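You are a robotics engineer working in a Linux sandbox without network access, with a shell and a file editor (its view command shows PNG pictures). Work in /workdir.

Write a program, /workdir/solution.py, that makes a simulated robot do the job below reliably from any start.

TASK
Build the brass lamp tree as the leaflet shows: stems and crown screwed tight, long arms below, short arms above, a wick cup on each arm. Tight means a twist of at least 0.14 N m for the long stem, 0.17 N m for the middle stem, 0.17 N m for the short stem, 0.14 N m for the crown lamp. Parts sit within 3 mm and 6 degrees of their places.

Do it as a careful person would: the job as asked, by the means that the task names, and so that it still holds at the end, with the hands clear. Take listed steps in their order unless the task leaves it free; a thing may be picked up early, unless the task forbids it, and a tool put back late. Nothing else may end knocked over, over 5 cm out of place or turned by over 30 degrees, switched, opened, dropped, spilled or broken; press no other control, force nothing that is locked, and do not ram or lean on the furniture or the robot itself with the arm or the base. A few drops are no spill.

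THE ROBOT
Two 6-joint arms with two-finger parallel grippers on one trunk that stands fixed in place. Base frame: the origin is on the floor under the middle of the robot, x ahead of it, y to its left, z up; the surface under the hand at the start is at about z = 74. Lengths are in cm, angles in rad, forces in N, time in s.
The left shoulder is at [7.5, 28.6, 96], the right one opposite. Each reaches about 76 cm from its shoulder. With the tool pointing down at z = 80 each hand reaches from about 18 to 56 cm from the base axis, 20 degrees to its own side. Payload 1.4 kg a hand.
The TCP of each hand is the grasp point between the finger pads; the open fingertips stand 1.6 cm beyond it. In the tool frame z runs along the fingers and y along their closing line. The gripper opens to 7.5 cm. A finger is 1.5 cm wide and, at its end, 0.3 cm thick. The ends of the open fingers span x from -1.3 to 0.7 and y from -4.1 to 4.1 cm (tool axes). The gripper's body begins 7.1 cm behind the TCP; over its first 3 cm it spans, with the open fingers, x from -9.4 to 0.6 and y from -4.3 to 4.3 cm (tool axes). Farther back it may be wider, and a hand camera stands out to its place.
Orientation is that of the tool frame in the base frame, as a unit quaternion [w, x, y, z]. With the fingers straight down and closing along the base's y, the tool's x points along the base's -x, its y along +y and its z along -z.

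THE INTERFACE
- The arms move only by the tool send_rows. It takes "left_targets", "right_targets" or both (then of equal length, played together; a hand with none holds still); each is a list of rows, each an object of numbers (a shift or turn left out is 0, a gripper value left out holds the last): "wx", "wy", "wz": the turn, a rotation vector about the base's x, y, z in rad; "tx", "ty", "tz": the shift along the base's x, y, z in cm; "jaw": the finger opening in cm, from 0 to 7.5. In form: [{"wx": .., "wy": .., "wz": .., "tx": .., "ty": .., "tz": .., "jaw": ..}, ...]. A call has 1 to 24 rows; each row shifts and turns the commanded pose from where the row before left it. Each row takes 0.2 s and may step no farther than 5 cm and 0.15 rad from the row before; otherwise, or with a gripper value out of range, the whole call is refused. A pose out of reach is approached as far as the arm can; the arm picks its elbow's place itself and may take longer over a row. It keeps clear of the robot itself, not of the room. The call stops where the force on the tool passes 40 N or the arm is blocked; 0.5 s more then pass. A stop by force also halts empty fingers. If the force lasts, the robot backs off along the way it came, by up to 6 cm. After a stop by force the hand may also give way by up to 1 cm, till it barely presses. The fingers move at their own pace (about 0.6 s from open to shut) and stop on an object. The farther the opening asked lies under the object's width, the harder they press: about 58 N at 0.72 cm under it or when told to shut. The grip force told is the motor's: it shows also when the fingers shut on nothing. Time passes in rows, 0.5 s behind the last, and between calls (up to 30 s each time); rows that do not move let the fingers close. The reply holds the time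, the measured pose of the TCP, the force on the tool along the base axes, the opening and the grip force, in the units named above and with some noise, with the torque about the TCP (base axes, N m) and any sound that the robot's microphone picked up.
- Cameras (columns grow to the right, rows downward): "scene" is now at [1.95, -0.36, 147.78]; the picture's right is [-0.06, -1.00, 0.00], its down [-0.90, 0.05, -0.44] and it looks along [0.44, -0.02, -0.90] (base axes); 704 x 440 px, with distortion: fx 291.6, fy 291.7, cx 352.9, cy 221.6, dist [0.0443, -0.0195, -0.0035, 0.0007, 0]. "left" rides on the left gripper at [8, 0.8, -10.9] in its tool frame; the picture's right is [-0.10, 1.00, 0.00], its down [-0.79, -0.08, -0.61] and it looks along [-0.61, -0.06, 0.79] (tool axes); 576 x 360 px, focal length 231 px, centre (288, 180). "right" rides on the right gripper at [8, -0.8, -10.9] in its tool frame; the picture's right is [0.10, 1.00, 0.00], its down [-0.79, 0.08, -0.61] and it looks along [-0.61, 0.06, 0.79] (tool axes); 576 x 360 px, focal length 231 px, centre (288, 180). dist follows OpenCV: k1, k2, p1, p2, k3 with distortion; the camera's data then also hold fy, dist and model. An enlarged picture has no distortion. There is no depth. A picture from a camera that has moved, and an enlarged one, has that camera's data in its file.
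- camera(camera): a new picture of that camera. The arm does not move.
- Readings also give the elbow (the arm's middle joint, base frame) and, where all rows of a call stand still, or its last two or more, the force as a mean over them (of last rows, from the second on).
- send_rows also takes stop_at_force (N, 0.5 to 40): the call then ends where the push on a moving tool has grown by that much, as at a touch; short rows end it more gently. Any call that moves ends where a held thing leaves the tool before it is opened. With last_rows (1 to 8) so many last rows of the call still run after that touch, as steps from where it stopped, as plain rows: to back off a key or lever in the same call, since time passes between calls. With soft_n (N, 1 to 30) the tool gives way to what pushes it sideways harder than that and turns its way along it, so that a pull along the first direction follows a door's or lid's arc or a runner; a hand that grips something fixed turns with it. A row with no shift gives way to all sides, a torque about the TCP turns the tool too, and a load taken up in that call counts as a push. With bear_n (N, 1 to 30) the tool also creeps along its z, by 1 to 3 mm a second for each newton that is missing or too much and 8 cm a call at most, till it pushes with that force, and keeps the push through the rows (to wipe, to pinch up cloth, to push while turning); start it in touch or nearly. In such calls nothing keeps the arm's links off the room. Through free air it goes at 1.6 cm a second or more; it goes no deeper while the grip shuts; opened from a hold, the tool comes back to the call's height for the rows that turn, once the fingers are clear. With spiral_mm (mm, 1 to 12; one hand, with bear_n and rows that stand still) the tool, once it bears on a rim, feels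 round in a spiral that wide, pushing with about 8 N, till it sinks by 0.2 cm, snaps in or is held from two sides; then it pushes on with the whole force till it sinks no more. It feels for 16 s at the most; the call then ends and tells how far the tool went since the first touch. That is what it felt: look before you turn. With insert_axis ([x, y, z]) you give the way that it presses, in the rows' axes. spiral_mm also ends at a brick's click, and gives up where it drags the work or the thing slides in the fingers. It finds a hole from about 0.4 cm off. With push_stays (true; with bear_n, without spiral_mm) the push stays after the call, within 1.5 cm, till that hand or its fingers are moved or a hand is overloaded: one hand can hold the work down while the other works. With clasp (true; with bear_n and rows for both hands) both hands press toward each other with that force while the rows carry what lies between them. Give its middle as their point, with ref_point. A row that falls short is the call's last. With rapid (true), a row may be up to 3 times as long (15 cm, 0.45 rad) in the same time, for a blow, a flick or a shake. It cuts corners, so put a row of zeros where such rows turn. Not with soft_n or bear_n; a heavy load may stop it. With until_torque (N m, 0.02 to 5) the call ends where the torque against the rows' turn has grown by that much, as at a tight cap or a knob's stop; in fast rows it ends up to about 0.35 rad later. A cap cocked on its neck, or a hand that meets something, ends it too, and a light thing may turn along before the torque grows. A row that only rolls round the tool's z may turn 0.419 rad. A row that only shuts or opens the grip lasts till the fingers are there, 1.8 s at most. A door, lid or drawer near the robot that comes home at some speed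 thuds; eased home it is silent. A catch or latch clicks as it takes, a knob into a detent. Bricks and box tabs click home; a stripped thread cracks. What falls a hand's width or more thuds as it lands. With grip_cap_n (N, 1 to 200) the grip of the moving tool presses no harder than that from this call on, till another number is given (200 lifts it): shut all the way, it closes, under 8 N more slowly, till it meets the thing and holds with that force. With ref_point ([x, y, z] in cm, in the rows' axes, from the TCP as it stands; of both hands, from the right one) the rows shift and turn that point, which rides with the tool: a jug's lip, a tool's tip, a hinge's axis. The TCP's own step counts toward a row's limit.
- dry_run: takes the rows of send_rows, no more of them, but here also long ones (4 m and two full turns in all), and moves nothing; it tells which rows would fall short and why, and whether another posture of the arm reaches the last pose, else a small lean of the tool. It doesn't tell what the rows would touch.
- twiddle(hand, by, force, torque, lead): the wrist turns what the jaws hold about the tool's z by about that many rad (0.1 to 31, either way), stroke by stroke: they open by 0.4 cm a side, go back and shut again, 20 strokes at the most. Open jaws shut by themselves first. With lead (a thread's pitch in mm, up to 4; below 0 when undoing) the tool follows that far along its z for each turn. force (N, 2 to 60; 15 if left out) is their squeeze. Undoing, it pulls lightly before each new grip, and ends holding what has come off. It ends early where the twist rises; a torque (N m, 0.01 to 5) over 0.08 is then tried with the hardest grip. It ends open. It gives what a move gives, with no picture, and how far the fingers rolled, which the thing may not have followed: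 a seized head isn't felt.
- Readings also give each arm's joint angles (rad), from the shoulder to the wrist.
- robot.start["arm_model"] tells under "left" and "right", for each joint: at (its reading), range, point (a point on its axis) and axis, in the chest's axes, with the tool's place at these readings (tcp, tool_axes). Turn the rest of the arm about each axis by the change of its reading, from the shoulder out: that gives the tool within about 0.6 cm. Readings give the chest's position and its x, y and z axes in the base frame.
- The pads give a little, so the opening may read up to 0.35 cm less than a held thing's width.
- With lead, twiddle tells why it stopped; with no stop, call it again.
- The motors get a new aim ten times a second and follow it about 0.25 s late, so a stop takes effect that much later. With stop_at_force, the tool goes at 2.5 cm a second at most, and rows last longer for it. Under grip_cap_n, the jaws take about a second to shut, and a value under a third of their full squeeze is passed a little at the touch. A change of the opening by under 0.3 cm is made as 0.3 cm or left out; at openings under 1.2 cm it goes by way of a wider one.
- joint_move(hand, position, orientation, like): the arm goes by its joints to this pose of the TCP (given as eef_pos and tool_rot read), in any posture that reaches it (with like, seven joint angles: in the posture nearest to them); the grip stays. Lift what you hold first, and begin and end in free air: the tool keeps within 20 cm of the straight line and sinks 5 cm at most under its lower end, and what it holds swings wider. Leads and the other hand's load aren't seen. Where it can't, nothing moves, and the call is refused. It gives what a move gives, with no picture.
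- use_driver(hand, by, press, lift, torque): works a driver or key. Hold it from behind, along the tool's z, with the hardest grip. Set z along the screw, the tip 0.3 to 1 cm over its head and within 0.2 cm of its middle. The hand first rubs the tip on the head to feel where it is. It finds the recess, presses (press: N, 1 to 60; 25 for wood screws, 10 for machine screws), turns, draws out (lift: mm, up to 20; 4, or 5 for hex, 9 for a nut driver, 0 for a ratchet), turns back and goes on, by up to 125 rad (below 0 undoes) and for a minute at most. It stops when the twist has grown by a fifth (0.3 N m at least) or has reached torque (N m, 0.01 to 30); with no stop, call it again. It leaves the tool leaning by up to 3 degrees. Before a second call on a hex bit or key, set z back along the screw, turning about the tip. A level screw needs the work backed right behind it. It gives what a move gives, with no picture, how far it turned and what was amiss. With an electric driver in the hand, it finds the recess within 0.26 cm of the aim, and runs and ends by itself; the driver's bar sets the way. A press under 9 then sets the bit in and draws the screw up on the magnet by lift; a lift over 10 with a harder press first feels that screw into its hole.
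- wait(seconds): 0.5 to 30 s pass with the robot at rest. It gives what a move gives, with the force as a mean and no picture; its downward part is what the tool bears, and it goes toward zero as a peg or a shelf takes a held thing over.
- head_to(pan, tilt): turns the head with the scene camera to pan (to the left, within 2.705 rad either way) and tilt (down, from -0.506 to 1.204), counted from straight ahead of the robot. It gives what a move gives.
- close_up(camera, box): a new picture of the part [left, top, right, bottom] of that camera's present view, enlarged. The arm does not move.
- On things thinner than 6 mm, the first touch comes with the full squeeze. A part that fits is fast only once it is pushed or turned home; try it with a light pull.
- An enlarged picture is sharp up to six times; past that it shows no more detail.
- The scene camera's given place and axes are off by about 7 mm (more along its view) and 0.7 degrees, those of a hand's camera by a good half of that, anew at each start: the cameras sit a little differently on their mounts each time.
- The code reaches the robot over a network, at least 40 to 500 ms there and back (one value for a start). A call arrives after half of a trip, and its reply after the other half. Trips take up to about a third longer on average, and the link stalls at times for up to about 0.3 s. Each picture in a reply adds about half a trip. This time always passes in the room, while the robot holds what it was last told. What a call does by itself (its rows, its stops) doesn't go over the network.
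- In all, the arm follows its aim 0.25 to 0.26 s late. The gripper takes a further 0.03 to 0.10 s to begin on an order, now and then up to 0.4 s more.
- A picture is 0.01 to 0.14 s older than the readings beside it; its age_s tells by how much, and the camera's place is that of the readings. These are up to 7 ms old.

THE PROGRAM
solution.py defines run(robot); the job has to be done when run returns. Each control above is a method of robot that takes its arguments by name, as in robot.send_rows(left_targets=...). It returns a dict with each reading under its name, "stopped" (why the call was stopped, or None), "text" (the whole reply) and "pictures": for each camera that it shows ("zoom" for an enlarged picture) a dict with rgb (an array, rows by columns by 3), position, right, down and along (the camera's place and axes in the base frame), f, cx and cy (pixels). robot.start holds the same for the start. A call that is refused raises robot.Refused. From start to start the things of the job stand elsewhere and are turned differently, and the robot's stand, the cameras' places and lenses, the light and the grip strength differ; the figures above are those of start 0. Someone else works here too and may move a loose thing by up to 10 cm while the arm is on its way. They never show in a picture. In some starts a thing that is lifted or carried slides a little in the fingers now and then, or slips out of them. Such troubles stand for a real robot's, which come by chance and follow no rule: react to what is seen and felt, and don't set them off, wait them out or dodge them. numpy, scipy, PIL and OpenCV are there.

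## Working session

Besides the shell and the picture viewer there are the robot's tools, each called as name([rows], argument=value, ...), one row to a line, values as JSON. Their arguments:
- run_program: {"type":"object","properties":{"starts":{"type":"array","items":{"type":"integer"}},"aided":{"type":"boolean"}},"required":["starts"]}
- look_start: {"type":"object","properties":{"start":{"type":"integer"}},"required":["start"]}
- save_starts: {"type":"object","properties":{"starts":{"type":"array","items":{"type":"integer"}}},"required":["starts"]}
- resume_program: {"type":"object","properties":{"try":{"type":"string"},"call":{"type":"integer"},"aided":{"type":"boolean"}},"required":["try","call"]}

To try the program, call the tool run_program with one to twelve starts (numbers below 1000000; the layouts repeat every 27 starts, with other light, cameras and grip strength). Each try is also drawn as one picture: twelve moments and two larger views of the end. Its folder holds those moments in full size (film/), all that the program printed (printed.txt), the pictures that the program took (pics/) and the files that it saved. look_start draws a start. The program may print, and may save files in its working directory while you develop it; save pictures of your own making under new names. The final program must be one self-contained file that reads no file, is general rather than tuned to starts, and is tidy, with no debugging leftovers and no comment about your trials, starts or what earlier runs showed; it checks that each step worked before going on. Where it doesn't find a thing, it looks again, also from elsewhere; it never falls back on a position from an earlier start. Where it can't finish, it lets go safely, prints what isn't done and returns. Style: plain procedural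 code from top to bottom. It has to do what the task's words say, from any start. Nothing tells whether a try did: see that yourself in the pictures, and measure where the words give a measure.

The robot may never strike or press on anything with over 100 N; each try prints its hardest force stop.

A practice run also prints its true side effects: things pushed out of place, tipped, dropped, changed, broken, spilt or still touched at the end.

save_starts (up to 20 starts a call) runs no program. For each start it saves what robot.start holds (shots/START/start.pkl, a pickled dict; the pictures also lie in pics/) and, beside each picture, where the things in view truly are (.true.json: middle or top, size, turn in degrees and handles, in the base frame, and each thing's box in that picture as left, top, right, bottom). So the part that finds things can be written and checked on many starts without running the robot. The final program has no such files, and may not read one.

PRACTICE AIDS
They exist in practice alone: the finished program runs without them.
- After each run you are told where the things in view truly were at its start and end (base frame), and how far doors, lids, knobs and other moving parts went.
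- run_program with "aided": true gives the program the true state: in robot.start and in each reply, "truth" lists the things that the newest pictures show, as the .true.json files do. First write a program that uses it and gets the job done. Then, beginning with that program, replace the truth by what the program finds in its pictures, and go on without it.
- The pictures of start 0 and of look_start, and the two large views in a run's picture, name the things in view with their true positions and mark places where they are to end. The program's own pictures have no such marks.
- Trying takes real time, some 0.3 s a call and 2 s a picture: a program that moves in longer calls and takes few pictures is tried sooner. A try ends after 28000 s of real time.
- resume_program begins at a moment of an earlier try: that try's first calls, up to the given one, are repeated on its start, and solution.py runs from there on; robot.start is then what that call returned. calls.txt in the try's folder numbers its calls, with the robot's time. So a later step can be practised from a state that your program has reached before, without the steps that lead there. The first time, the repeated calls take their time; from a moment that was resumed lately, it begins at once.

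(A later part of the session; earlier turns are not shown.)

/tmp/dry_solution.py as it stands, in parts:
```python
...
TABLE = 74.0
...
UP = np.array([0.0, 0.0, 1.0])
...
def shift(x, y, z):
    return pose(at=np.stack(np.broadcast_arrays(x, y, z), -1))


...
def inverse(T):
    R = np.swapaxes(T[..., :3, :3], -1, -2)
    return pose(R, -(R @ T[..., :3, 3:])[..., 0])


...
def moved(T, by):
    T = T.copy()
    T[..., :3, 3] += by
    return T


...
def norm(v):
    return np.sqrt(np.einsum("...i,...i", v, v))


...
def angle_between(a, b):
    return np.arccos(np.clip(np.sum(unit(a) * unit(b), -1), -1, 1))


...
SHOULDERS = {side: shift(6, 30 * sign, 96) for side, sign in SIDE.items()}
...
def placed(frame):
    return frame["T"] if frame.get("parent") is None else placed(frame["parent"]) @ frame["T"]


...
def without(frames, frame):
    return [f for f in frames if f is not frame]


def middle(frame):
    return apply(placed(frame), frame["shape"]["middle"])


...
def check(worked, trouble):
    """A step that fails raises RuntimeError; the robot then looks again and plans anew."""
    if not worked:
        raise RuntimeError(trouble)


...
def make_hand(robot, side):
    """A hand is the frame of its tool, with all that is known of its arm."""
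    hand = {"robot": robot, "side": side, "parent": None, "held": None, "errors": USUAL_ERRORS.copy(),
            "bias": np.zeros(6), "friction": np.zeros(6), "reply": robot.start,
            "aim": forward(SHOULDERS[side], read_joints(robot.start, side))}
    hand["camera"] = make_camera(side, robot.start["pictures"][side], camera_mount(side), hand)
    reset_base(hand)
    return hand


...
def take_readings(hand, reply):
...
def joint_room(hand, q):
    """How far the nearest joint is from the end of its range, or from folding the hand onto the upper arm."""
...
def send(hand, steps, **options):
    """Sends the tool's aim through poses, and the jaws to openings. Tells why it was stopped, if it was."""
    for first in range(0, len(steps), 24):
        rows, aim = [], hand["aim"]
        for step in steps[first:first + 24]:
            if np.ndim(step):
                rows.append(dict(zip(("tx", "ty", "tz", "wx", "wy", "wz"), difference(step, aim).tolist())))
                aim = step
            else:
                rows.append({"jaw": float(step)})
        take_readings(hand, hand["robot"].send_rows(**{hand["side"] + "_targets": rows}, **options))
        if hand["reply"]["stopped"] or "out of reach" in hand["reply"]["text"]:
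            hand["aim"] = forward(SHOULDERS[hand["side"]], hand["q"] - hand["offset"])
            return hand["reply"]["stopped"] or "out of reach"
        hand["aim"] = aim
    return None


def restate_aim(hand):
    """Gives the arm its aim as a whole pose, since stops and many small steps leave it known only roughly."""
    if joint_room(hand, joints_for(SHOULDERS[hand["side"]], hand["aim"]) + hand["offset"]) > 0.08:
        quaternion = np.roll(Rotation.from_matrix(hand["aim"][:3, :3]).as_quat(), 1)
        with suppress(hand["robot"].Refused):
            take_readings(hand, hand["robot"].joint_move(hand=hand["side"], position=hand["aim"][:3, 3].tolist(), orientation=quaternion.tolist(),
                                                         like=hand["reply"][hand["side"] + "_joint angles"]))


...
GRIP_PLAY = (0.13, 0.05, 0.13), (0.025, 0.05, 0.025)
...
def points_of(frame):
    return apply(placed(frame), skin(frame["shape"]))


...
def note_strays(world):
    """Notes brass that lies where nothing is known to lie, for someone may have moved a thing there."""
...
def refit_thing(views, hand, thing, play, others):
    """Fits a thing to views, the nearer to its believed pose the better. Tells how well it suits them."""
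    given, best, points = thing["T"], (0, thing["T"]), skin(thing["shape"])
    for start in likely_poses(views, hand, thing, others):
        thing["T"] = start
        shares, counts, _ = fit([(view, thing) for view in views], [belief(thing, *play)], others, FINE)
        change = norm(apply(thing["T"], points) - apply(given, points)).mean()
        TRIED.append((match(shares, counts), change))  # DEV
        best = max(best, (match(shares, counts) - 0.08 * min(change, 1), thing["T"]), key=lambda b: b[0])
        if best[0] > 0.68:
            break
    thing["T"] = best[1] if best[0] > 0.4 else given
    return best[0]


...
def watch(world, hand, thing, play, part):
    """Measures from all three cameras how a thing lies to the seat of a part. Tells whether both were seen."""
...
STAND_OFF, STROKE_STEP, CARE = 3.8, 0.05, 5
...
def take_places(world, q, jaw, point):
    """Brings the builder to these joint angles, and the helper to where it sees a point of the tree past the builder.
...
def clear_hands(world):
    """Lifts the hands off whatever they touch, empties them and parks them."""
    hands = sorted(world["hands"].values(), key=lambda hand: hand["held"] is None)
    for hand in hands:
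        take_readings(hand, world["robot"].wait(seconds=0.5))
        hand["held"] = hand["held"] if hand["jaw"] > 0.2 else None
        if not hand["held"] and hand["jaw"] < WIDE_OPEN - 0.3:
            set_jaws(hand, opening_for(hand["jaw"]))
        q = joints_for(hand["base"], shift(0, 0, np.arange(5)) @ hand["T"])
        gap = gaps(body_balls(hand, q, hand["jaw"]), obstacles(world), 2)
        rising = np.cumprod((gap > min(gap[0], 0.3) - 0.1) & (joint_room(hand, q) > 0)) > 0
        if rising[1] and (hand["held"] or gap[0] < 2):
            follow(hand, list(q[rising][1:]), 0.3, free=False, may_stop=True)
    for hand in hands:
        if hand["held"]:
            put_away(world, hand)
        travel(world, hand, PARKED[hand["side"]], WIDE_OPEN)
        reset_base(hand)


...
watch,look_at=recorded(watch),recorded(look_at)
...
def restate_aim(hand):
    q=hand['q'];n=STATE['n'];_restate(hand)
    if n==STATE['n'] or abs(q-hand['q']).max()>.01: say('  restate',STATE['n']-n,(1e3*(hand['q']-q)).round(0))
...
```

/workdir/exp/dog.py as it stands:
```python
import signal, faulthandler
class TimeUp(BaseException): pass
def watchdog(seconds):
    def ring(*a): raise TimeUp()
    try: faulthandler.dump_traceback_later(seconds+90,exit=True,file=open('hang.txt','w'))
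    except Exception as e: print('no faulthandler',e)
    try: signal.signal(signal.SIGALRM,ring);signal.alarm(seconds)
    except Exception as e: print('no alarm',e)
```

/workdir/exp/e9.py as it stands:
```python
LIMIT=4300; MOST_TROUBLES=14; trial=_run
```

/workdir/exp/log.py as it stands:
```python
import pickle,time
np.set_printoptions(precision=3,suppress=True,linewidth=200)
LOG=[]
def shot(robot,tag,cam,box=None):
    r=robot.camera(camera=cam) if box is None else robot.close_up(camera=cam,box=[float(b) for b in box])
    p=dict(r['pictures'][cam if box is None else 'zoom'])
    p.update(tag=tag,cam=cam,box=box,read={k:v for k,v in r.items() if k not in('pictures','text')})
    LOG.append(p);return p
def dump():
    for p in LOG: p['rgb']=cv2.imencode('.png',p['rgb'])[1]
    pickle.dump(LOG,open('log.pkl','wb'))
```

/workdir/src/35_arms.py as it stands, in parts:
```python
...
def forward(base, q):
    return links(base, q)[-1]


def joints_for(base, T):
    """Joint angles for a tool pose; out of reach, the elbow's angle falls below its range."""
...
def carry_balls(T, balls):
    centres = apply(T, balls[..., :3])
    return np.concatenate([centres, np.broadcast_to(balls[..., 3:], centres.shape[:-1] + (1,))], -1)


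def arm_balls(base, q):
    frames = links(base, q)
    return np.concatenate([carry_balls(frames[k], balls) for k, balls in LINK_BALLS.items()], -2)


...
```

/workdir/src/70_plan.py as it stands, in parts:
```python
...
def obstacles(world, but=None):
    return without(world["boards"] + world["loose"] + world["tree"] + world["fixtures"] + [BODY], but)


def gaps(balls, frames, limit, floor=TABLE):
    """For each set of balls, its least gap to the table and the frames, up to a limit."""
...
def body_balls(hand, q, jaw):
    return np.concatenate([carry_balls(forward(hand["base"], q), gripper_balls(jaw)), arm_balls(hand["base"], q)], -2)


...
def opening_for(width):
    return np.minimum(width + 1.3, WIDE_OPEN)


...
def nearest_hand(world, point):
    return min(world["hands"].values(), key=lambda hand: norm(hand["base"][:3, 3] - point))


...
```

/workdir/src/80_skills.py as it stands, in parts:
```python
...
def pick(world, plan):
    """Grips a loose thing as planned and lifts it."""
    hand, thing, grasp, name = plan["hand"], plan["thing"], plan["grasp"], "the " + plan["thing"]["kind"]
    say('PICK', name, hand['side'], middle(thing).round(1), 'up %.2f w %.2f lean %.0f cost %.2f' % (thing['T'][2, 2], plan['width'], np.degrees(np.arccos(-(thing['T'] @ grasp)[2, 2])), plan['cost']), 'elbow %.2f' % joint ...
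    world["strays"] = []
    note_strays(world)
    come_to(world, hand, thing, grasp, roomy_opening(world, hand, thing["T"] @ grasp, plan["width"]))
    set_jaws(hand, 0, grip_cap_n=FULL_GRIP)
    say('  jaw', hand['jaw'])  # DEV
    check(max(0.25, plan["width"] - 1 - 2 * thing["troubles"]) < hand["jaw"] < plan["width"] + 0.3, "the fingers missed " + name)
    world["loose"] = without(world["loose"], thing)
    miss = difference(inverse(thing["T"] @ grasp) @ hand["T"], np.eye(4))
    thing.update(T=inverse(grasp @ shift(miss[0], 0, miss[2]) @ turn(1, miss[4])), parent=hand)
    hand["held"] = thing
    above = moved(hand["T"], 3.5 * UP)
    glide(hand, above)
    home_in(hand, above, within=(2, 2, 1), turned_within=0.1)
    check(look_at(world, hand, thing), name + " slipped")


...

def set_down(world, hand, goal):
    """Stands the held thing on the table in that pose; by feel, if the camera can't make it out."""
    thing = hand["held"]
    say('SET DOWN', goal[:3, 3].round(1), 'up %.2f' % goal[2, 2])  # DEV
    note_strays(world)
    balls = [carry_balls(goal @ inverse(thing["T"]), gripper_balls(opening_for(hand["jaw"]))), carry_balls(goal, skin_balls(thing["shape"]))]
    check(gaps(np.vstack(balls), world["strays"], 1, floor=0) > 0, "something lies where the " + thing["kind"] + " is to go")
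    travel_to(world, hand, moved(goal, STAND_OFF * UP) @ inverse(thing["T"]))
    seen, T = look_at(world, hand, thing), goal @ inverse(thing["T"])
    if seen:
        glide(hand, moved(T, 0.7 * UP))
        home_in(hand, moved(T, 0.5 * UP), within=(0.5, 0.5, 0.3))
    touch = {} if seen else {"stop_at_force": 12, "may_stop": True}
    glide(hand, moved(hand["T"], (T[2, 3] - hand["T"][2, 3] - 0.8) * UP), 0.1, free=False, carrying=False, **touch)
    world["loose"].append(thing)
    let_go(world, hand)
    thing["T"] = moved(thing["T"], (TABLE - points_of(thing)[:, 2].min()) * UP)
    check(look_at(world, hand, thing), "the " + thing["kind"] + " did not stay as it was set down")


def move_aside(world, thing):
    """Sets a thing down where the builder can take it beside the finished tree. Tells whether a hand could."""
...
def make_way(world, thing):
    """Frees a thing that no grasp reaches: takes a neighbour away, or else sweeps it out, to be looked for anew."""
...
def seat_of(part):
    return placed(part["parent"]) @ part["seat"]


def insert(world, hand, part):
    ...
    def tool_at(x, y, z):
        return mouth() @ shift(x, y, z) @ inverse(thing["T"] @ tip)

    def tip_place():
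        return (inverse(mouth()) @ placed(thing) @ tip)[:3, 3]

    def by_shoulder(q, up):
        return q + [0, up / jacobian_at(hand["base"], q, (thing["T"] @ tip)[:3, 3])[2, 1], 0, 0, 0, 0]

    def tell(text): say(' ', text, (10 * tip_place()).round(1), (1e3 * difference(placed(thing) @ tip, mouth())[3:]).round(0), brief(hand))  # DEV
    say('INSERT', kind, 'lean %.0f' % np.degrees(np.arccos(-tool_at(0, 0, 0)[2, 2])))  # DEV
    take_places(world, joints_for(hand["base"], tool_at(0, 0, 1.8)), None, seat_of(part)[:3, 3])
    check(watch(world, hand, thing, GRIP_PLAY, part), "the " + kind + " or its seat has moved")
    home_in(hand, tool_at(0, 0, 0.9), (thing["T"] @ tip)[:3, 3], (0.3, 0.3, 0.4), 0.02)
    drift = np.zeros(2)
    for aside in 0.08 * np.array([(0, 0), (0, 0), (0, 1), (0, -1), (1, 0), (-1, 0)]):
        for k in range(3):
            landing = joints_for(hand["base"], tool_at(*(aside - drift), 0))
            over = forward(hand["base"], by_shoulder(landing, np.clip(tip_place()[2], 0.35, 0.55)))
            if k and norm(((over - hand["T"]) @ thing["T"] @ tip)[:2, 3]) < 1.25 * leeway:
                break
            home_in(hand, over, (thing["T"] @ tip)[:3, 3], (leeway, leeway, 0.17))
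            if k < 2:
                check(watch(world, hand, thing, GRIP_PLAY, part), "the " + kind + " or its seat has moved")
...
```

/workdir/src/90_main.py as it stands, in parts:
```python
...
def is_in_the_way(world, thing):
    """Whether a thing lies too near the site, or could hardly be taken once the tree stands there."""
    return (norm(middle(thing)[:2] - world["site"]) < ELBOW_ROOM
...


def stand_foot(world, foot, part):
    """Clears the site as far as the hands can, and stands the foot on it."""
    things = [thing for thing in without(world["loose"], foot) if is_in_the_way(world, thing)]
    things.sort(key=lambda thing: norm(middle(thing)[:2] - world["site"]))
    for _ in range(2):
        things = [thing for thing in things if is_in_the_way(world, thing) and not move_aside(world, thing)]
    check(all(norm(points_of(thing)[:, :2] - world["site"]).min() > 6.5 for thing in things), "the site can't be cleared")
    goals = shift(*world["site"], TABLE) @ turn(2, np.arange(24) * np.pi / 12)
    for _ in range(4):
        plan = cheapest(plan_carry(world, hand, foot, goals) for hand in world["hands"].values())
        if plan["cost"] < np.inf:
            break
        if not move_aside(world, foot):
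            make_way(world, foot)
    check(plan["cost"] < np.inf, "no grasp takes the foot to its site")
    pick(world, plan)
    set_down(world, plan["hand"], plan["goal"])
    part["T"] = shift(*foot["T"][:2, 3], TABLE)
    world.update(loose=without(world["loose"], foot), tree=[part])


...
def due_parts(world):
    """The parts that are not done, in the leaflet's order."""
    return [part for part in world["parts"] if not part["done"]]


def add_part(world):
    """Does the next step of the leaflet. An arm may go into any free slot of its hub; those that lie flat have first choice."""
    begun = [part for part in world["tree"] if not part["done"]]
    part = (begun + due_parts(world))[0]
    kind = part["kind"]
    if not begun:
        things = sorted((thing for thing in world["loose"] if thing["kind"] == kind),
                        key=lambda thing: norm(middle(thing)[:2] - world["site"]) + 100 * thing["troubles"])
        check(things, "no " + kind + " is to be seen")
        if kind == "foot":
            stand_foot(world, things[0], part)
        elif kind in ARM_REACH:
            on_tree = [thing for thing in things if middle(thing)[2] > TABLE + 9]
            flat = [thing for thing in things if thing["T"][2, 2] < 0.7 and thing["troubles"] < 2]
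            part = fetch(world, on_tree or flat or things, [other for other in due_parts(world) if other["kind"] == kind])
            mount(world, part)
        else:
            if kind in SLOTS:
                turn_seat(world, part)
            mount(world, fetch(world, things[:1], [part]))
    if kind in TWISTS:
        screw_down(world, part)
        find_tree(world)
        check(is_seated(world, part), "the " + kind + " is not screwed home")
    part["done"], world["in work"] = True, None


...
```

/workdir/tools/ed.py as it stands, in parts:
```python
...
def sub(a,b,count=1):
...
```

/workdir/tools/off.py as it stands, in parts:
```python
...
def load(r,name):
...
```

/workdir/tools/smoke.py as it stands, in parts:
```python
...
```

View /workdir/pics/m.png

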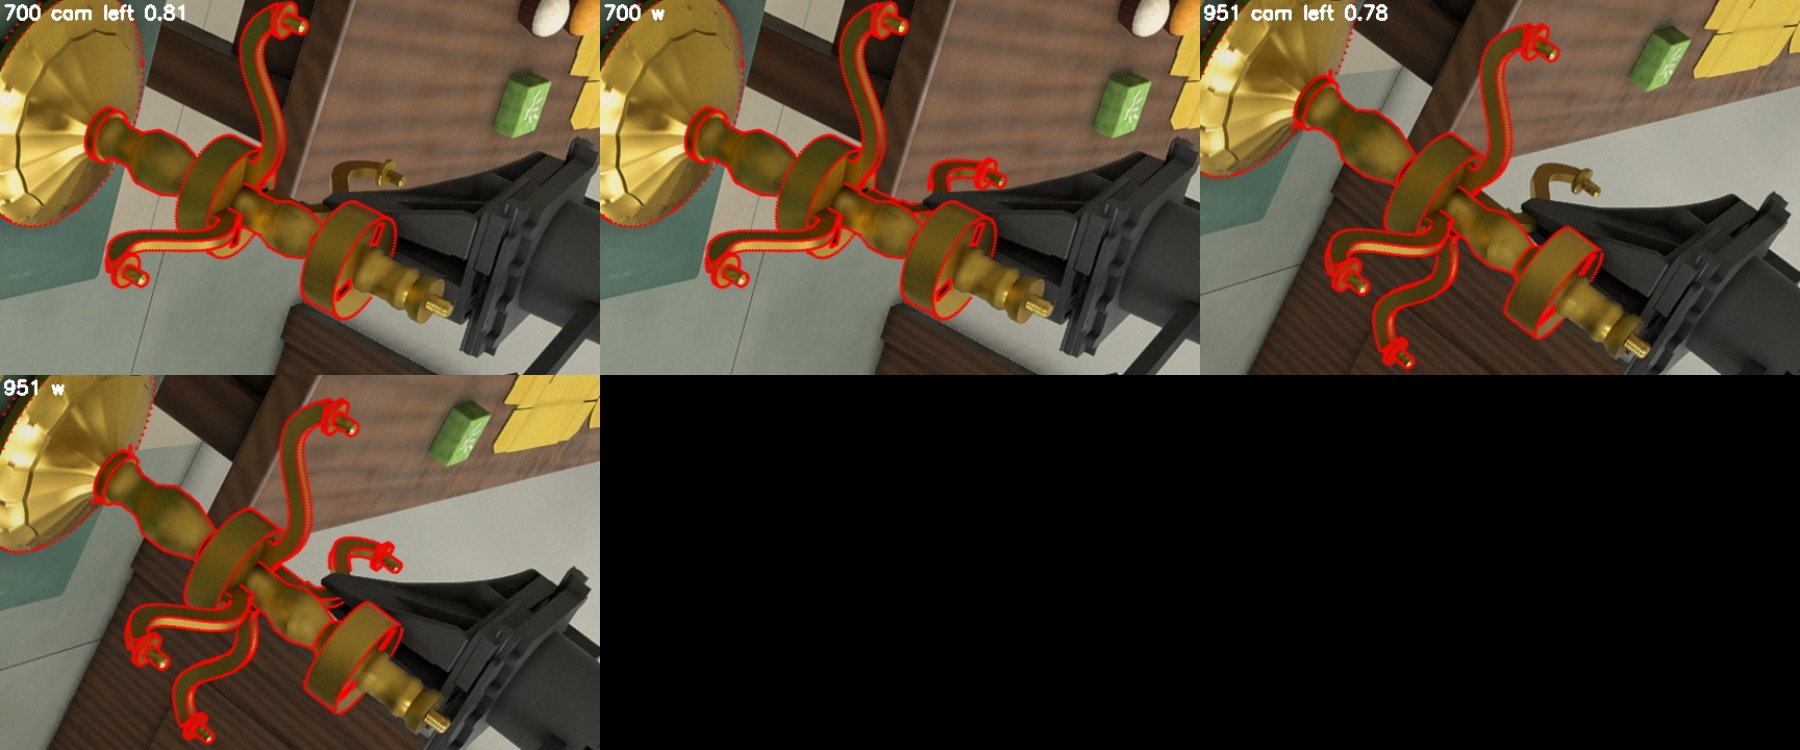

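```bash
cd /workdir && for s in 83 88; do grep "HUB\|SEAT .*hub\|SITE" runs/037_start$s/log.txt | cut -c1-100 | head -12; done; for d in runs/03[67]_*; do echo -n "$d "; grep "HUB" $d/log.txt | awk '{printf "%s%s ",substr($4,1,1),$NF}' | awk '{print $1,$2,$3,"...",$(NF-1),$NF}'; done
```

```text
[57 81s] SITE right [ 33.5 -46.8] D 32.5 crowd 1.4 cost 11.4
[320 524s] SEAT four-slot hub [-0.3 -0.1 -0.1] [0. 2. 7.]
[411 717s] HUB four-slot hub 3 yaw -69.6
[477 819s] SEAT three-slot hub [ 0.4  0.1 -0. ] [-0. -0. -2.]
[587 1041s] HUB four-slot hub 3 yaw -71.6
[587 1041s] HUB three-slot hub 3 yaw 84.9
[1046 1788s] HUB four-slot hub 3 yaw -71.8
[1046 1788s] HUB three-slot hub 3 yaw 84.1
[1386 2285s] HUB four-slot hub 3 yaw -71.8
[1386 2285s] HUB three-slot hub 3 yaw 84.2
[54 75s] SITE right [ 39.3 -25.9] D 32.9 crowd 3.8 cost 9.9
[356 534s] SEAT four-slot hub [ 0.1 -0.1 -0. ] [ 1.  0. -4.]
[463 742s] HUB four-slot hub 3 yaw 146.7
[528 831s] SEAT three-slot hub [-0.5  0.2 -0.1] [ 1.  0. -1.]
[624 1014s] HUB four-slot hub 3 yaw 146.4
[624 1014s] HUB three-slot hub 3 yaw 77.9
[744 1161s] HUB four-slot hub 3 yaw 146.6
[744 1161s] HUB three-slot hub 3 yaw 77.9
[1299 1965s] HUB four-slot hub 3 yaw 146.4
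[1299 1965s] HUB three-slot hub 3 yaw 77.3
[1597 2349s] HUB four-slot hub 3 yaw 146.5
[1597 2349s] HUB three-slot hub 3 yaw 76.8
runs/036_start1044 runs/036_start2006 runs/036_start2015 runs/036_start2034 runs/036_start32 runs/036_start77 runs/037_start102 f-4.2 f-4.3 t43.7 ... f-3.8 t43.4
runs/037_start104 f-19.6 f-19.6 f-26.1 ... f-21.1 t-93.1
runs/037_start2015 f78.6 f78.3 t-113.2 ... f78.4 t-114.2
runs/037_start78 f1.2 f1.2 t-67.0 ... f0.4 t-72.9
runs/037_start79 f-169.2 f-169.4 t-2.2 ... f-170.4 t-4.1
runs/037_start80 f-164.2 f-165.3 t-2.2 ... f-164.7 t-1.8
runs/037_start83 f-69.6 f-71.6 t84.9 ... f-71.8 t84.2
runs/037_start88 f146.7 f146.4 t77.9 ... f146.5 t76.8
runs/037_start93 f124.9 f116.5 f116.5 ... f116.8 t-80.9
runs/037_start94 f113.8 f113.1 t40.2 ... f113.5 t39.0
runs/037_start95 f-81.0 f-81.5 t84.3 ... f-81.2 t84.2
runs/037_start99 f137.4 f137.2 t60.7 ... f137.3 t59.8
```

```bash
cd /workdir && cat > /tmp/a.py <<'E'
exec(open('/workdir/tools/off.py').read())
import re
out={}
for d in sorted(glob.glob('/workdir/runs/037_*')):
    r=os.path.basename(d);ks=sorted(int(os.path.basename(f)[1:-4]) for f in glob.glob(d+'/k*.pkl'))
    for m in re.finditer(r'\[(\d+) \d+s\] INSERT (.*) lean',open(d+'/log.txt').read()):
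        k=[x for x in ks if x>int(m.group(1))]
        if not k: continue
        w=load(r,'k%d'%k[0]);h=w['builder'];t=h['held']
        if not t: continue
        part=min((p for p in due_parts(w) if p['kind']==t['kind']),key=lambda p:norm((seat_of(p)-placed(t))[:3,3]))
        if norm((seat_of(part)-placed(t))[:2,3])>2: continue
        q=joints_for(h['base'],moved(np.array([seat_of(part)@inverse(t['T'])]*2),np.array([[0,0,0],[0,0,STAND_OFF]])))
        out.setdefault(t['kind'],[]).append((gaps(body_balls(h,q,opening_for(h['jaw'])),obstacles(w),1,TABLE-0.25).min(),joint_room(h,q).min(),gaps(arm_balls(h['base'],q),w['tree'],9).min()))
for k,v in out.items(): v=np.array(v);print(k,len(v),np.sort(v[:,0])[:6].round(2),np.sort(v[:,1])[:6].round(2),np.sort(v[:,2])[:3].round(1))
E
timeout 500 python /tmp/a.py
```

```text
long stem 12 [1. 1. 1. 1. 1. 1.] [0.23 0.27 0.27 0.35 0.37 0.39] [7.4 9.  9. ]
four-slot hub 12 [1. 1. 1. 1. 1. 1.] [0.24 0.29 0.3  0.38 0.41 0.47] [9. 9. 9.]
middle stem 12 [0.66 1.   1.   1.   1.   1.  ] [0.17 0.23 0.23 0.25 0.25 0.26] [6.2 9.  9. ]
three-slot hub 12 [1. 1. 1. 1. 1. 1.] [0.2  0.22 0.22 0.22 0.23 0.24] [9. 9. 9.]
short stem 12 [1. 1. 1. 1. 1. 1.] [0.17 0.18 0.21 0.22 0.22 0.24] [9. 9. 9.]
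long arm 50 [0.05 0.06 0.13 0.27 0.33 0.34] [0.09 0.1  0.13 0.14 0.17 0.18] [7.5 7.5 7.7]
short arm 36 [0.32 0.45 0.51 0.63 0.63 0.66] [0.05 0.12 0.14 0.17 0.17 0.2 ] [9. 9. 9.]
crown 12 [1. 1. 1. 1. 1. 1.] [0.2  0.2  0.2  0.21 0.21 0.21] [9. 9. 9.]
cup 84 [0.56 0.63 0.78 0.81 0.81 0.87] [0.12 0.15 0.15 0.17 0.19 0.2 ] [5.8 6.9 7. ]
```

```bash
cd /workdir && python - <<'E'
exec(open('/workdir/tools/ed.py').read())
sub('''def set_down(world, hand, goal):''','''def check_grip(world, hand, goal):
    """Makes sure that the hand can bring the held thing down to a pose, as it now sits in the fingers."""
    q = joints_for(hand["base"], shift(0, 0, [0, STAND_OFF]) @ goal @ inverse(hand["held"]["T"]))
    gap = gaps(body_balls(hand, q, opening_for(hand["jaw"])), obstacles(world), 1, TABLE - 0.25)
    check(joint_room(hand, q).min() > 0 and gap.min() > -0.3, "the " + hand["held"]["kind"] + " has shifted in the fingers")


def set_down(world, hand, goal):''')
sub('''    note_strays(world)
    balls = [carry_balls(goal''','''    check_grip(world, hand, goal)
    note_strays(world)
    balls = [carry_balls(goal''')
sub('''    take_places(world, joints_for(hand["base"], tool_at(0, 0, 1.8)), None, seat_of(part)[:3, 3])
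    check(watch(world, hand, thing, GRIP_PLAY, part), "the " + kind + " or its seat has moved")
''','''    check_grip(world, hand, seat_of(part))
    take_places(world, joints_for(hand["base"], tool_at(0, 0, 1.8)), None, seat_of(part)[:3, 3])
    check(watch(world, hand, thing, GRIP_PLAY, part), "the " + kind + " or its seat has moved")
    check_grip(world, hand, seat_of(part))
''')
sub('''(1, 0), (-1, 0)]):''','''(1, 0), (-1, 0), (2, 2), (-2, -2), (2, -2), (-2, 2)]):''')
sub('''0.08 * min(change, 1)''','''0.08 * min(change, 2)''')
sub('''def restate_aim(hand):
    """Gives the arm its aim as a whole pose, since stops and many small steps leave it known only roughly."""
    if joint_room(hand, joints_for(SHOULDERS[hand["side"]], hand["aim"]) + hand["offset"]) > 0.08:
        quaternion = np.roll(Rotation.from_matrix(hand["aim"][:3, :3]).as_quat(), 1)
        with suppress(hand["robot"].Refused):
            take_readings(hand, hand["robot"].joint_move(hand=hand["side"], position=hand["aim"][:3, 3].tolist(), orientation=quaternion.tolist(),
                                                         like=hand["reply"][hand["side"] + "_joint angles"]))
''','''def restate_aim(hand, aim):
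    """Gives the arm its aim as a whole pose, since stops and many small steps leave it known only roughly."""
    if joint_room(hand, joints_for(SHOULDERS[hand["side"]], aim) + hand["offset"]) > 0.08:
        quaternion = np.roll(Rotation.from_matrix(aim[:3, :3]).as_quat(), 1)
        with suppress(hand["robot"].Refused):
            take_readings(hand, hand["robot"].joint_move(hand=hand["side"], position=aim[:3, 3].tolist(), orientation=quaternion.tolist(),
                                                         like=hand["reply"][hand["side"] + "_joint angles"]))
            hand.update(aim=aim, stopped=False)
''')
sub('''    restate_aim(hand)
''','''    restate_aim(hand, hand["aim"])
''')
sub('''            hand["aim"] = forward(SHOULDERS[hand["side"]], hand["q"] - hand["offset"])
''','''            hand.update(aim=forward(SHOULDERS[hand["side"]], hand["q"] - hand["offset"]), stopped=True)
''')
sub('''"held": None, "errors"''','''"held": None, "stopped": False, "errors"''')
sub('''        hand["held"] = hand["held"] if hand["jaw"] > 0.2 else None
''','''        if hand["stopped"]:
            restate_aim(hand, moved(forward(SHOULDERS[hand["side"]], hand["q"] - hand["offset"]), 0.5 * UP))
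        hand["held"] = hand["held"] if hand["jaw"] > 0.2 else None
''')
sub('''def stand_foot(world, foot, part):
    """Clears the site as far as the hands can, and stands the foot on it."""
    things = [thing for thing in without(world["loose"], foot) if is_in_the_way(world, thing)]
    things.sort(key=lambda thing: norm(middle(thing)[:2] - world["site"]))
    for _ in range(2):
        things = [thing for thing in things if is_in_the_way(world, thing) and not move_aside(world, thing)]
    check(all(norm(points_of(thing)[:, :2] - world["site"]).min() > 6.5 for thing in things), "the site can't be cleared")
''','''def is_behind_site(world, thing):
    """Whether only the builder gets to a thing, and only with its arm stretched out over the site."""
    out, site = np.array([middle(thing)[:2], world["site"]]) - world["builder"]["base"][:2, 3]
    return nearest_hand(world, middle(thing)) is world["builder"] and norm(out) > 58 and angle_between(out, site) < 0.52


def clear_site(world, foot):
    """Moves the things aside that are in the tree's way, as far as the hands can."""
    things = sorted(without(world["loose"], foot), key=lambda thing: norm(middle(thing)[:2] - world["site"]))
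    for attempt in range(4):
        things = [thing for thing in things if is_in_the_way(world, thing) and not move_aside(world, thing)]
        stuck = [thing for thing in things if is_behind_site(world, thing) and thing["troubles"] < 3]
        if stuck and attempt:
            make_way(world, stuck[0])
    check(all(norm(points_of(thing)[:, :2] - world["site"]).min() > 6.5 for thing in things), "the site can't be cleared")


def stand_foot(world, foot, part):
    """Stands the foot on the site."""
''')
sub('''            stand_foot(world, things[0], part)''','''            clear_site(world, things[0])
            stand_foot(world, things[0], part)''')
E
grep -n "restate" exp/*.py tools/*.py | cut -c1-220; cat tools/dryall.sh; cat tools/dry.py | cut -c1-220 | head -40
```

```text
exp/dbg.py:102:_restate=restate_aim
exp/dbg.py:103:def restate_aim(hand):
exp/dbg.py:104:    q=hand['q'];n=STATE['n'];_restate(hand)
exp/dbg.py:105:    if n==STATE['n'] or abs(q-hand['q']).max()>.01: say('  restate',STATE['n']-n,(1e3*(hand['q']-q)).round(0))
exp/e10.py:11:    h['aim']=forward(SHOULDERS['right'],h['q']-h['offset']);restate_aim(h)
cd /workdir
(timeout 550 python tools/dry.py $(seq 0 2 25) > /tmp/d0.txt 2>&1 & timeout 550 python tools/dry.py $(seq 1 2 25) > /tmp/d1.txt 2>&1; wait)
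cat /tmp/d0.txt /tmp/d1.txt | awk '/=== layout/{n=$3;p=0;e="";t=""} /SIGHT/{if($NF<4)t=t" s"$NF} /SITE/{s=$0;sub(/.*SITE /,"",s);sub(/cost.*/,"",s)} /PICK/{p++; if($(NF-2)>2.8||$NF<0.8)t=t" "$5 substr($6,1,1) "=" $(NF-2) "/" $NF} /SWEEP/{t=t" SWEEP"$4} /TROUBLE/{e=$0} /Error/{if(e=="")e=$0} /NOPATH/{t=t" np"$NF} /cpu/{print n,s,"picks",p,$2,$4,t,e}' | sort -n
# kinematic dry run of solution.py with perfect vision: python tools/dry.py layout...
import pickle,sys,os,time
os.makedirs('/tmp/dry',exist_ok=True);os.chdir('/tmp/dry');exec(compile(open('/tmp/dry_solution.py').read(),'/tmp/dry_solution.py','exec'))
LAY=pickle.load(open('/workdir/cache/layouts','rb'))
class R:
    class Refused(Exception): pass
    def __init__(s):
        s.start=pickle.load(open('/workdir/shots/0/start.pkl','rb'));s.T={h:forward(SHOULDERS[h],read_joints(s.start,h)) for h in SIDE};s.t=0
        s.q={h:read_joints(s.start,h) for h in SIDE};s.jaw={h:7.5 for h in SIDE};s.width=0
    def rep(s):
        r=dict(s.start,stopped=None,clock=s.t,text='')
        for h in SIDE:
            q=s.q[h];T=forward(SHOULDERS[h],q);k=SIDE[h];r[h+'_joint angles']=[-k*q[0],q[1],0,q[2],q[3],k*q[4]+np.pi/2,-k*q[5]];r[h+'_eef_pos']=T[:3,3];r[h+'_tool_rot']=np.roll(Rotation.from_matrix(T[:3,:3]).as_quat(),1)
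        r['pictures']=dict(r['pictures'],zoom=r['pictures']['scene']);return r
    def send_rows(s,**k):
        s.t+=.8
        for h in SIDE:
            for w in k.get(h+'_targets',[]):
                d=np.array([w.get(a,0) for a in('tx','ty','tz','wx','wy','wz')]);m=3 if k.get('rapid') else 1;assert norm(d[:3])<5*m and norm(d[3:])<.15*m,d;s.T[h]=nudged(s.T[h],d);s.t+=.2
                a=joints_for(SHOULDERS[h],s.T[h]);s.q[h]=np.clip(s.q[h],a-FRICTION,a+FRICTION)
                if 'jaw' in w: s.jaw[h]=w['jaw'] or s.width;s.t+=.5
        return s.rep()
    def __getattr__(s,n): return lambda **k:s.rep()
def first_survey(w):
    for k in('boards','loose'): w[k]=[make_thing(a,b.copy()) for a,b in lay[k]]
    w['scene']['T']=lay['scene']
def note_table(w,v): w['table']=lay['table'];w['fixtures']=[leaflet_frame(lay['edge'])]
def sighting(w,h): return dict(read=h['q']-h['offset'],T=h['T'],covariance=np.eye(6)*1e-6)
find_mount=adjust_all=look_at=look_at_held=watch=lambda *a,**k:True
_pick=pick
def pick(w,p): r.width=p["width"];return _pick(w,p)
_say=say;OUT=sys.stdout
def say(*a):
    if not str(a[0]).startswith('  ') or 'lookout' in str(a[0]): _say(*a)
def save(*a): pass
if os.path.exists('/workdir/tools/dry_more.py'): exec(open('/workdir/tools/dry_more.py').read())
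for n in sys.argv[1:]:
    lay=LAY[int(n)];r=R();STATE['n']=0;print('=== layout',n);run(r)
```

```bash
cd /workdir && sed -i "s/^def restate_aim(hand):/def restate_aim(hand,aim):/; s/_restate(hand)$/_restate(hand,aim)/" exp/dbg.py && sed -i 's/LIMIT=4300/LIMIT=5700/' exp/e9.py && cat build.sh && bash build.sh exp/e9.py && time bash tools/dryall.sh
```

```text
cd /workdir
if [ -n "$1" ]; then cat src/[0-9]*.py exp/dog.py exp/log.py exp/dbg.py "$@" > solution.py
else cat src/[0-9]*.py | grep -v '# DEV$' | python -c "import sys;print(sys.stdin.read().rstrip())" > solution.py; fi
python -m py_compile solution.py
cat src/[0-9]*.py exp/dog.py exp/log.py exp/dbg.py exp/e9.py > /tmp/dry_solution.py
0 right [ 34.5 -50.6] D 35.2 crowd 1.5  picks 29 1608s] 23  longa=3.84/1.55 np1 shorta=4.51/0.99 shorta=7.88/0.82 np1 
1 right [ 34.2 -10. ] D 34.6 crowd 3.0  picks 14 867s] 14  np1 longa=3.79/1.23 [362 867s] TROUBLE no long arm is to be seen
2 left [35.8 22.9] D 30.7 crowd 0.7  picks 32 1668s] 48  longa=4.92/1.15 shorta=5.01/1.03 np1 
3 right [ 30.7 -48.8] D 31.0 crowd 1.8  picks 28 1552s] 35  longa=1.79/0.70 shorta=3.05/2.23 shorta=4.56/1.02 
4 right [ 35.4 -37.8] D 30.4 crowd 2.1  picks 25 1383s] 66  longa=3.58/1.27 np1 longa=3.62/1.24 
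5 right [31.5 -9.3] D 32.9 crowd 1.4  picks 25 1333s] 52  longa=4.47/1.00 shorta=3.84/1.14 
6 right [ 38.1 -41. ] D 33.9 crowd 2.6  picks 28 1523s] 86  shorta=3.01/2.32 
7 right [ 38.8 -26.3] D 33.0 crowd 3.8  picks 33 1676s] 77  shorta=7.42/1.03 longa=8.41/0.95 longa=7.46/0.63 longs=6.14/1.42 shorta=4.85/1.00 shorta=4.22/1.21 np1 
8 right [ 34.4 -12.4] D 33.5 crowd 3.4  picks 31 1544s] 108  s3 longa=4.48/0.89 longa=4.94/1.05 shorta=4.60/1.46 shorta=3.13/2.22 
9 right [ 31.5 -44. ] D 29.1 crowd 1.3  picks 27 1489s] 96  longa=2.96/2.53 
10 right [31.1 -7.3] D 33.8 crowd 1.2  picks 27 1474s] 127  longa=4.51/1.64 np1 np1 
11 right [ 31.7 -44.3] D 29.5 crowd 1.3  picks 28 1526s] 116  longa=5.25/1.32 longa=3.32/1.26 shorta=4.93/1.33 
12 right [ 39.9 -37.9] D 34.8 crowd 2.1  picks 33 1748s] 152  longa=4.76/1.09 middles=9.85/0.73 footl=3.79/1.03 footr=4.45/1.04 longs=6.57/1.14 longa=5.23/1.82 longa=4.04/1.66 longa=4.14/0.81 longa=7.49/0.74 np1 
13 right [ 33.8 -51.1] D 35.0 crowd 1.5  picks 30 1643s] 144  longa=5.46/1.01 shorta=3.27/1.74 np1 SWEEPcup cupr=2.59/0.76 [649 1544s] TROUBLE the cup had to be swept into reach
14 right [32.6 -9.3] D 33.7 crowd 1.3  picks 30 1589s] 175  cupr=6.71/0.51 longs=5.42/1.16 np1 np1 
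15 right [ 35.8 -18.4] D 32.0 crowd 2.6  picks 32 1593s] 168  s3 longa=4.22/1.43 longa=2.93/1.82 shorta=4.71/1.68 shorta=3.06/2.22 
16 right [ 34.5 -44. ] D 31.7 crowd 1.3  picks 31 1589s] 198  longa=3.61/1.14 np1 shorta=4.63/1.86 shorta=2.85/1.49 np1 
17 left [33.9 45.2] D 31.8 crowd 1.4  picks 29 1604s] 192  longa=4.30/0.92 np1 
18 right [ 38.3 -43.3] D 34.9 crowd 2.6  picks 29 1572s] 222  middles=3.68/1.38 shorta=7.10/0.70 np1 
19 right [ 40.2 -27.9] D 34.3 crowd 2.9  picks 31 1669s] 215  shorta=3.27/1.56 
20 right [ 31.  -52.9] D 33.9 crowd 2.6  picks 28 1575s] 240  s3 shorta=4.80/1.38 
21 right [34.3 -9.5] D 34.9 crowd 2.3  picks 27 1523s] 236  longa=3.08/0.94 np1 longa=5.14/0.73 shorta=5.07/1.06 np1 
22 right [ 34.2 -17.6] D 30.8 crowd 1.9  picks 27 1429s] 259  np1 np1 
23 right [ 34.3 -19.1] D 30.4 crowd 2.6  picks 15 883s] 250  middles=2.86/1.11 [374 883s] TROUBLE no long arm is to be seen
24 right [31.1 -6.3] D 34.6 crowd 1.8  picks 27 1524s] 280  np1 shorta=3.09/2.23 np1 
25 right [ 31.1 -51.3] D 32.9 crowd 1.7  picks 29 1526s] 268  shorta=5.14/1.37 shorta=3.05/1.95 
real	4m45.846s
user	9m3.935s
sys	0m4.420s
```

```bash
cd /workdir && rm -rf /tmp/src_038 && cp -r src /tmp/src_038 && df -h /workdir | tail -1 && du -sh runs && timeout 200 python tools/smoke.py 2>&1 | tail -3
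```

```text
/dev/vda        252G   21G   61G  25% /
19G	runs
    name,t=sys.argv[1:3];r=R();w=restore(r,rundir(name)+'/'+t+'.pkl');w['tree room']['shape']=TREE_ROOM
    ^^^^^^
ValueError: not enough values to unpack (expected 2, got 0)
```

```bash
cd /workdir && sed -i "s/w\['tree room'\]\['shape'\]=TREE_ROOM$/w['tree room']['shape']=TREE_ROOM;[h.update(stopped=True) for h in w['hands'].values()]/" tools/smoke.py && timeout 300 python tools/smoke.py 037_start95 t634 2>&1 | tail -8 | cut -c1-200; tail -2 solution.py
```

```text
[634 0s]   refit cam right 0.05 [0. 0. 0.] [ 0.  0. -0.]
[634 0s]   refit cam left 0.07 [0. 0. 0.] [-0. -0. -0.]
[634 0s]   arms 0.40 0.00 [0. 0.] [0. 0.]
Trouble: the arms of the tree can't be made out
[634 0s] TROUBLE the arms of the tree can't be made out
[634 0s]   restate 0 [0. 0. 0. 0. 0. 0.]
[634 0s]   restate 0 [0. 0. 0. 0. 0. 0.]
Not done: long arm, long arm, short arm, short arm, short arm, crown, cup, cup, cup, cup, cup, cup, cup
    if n==STATE['n'] or abs(q-hand['q']).max()>.01: say('  restate',STATE['n']-n,(1e3*(hand['q']-q)).round(0))
LIMIT=5700; MOST_TROUBLES=14; trial=_run
```

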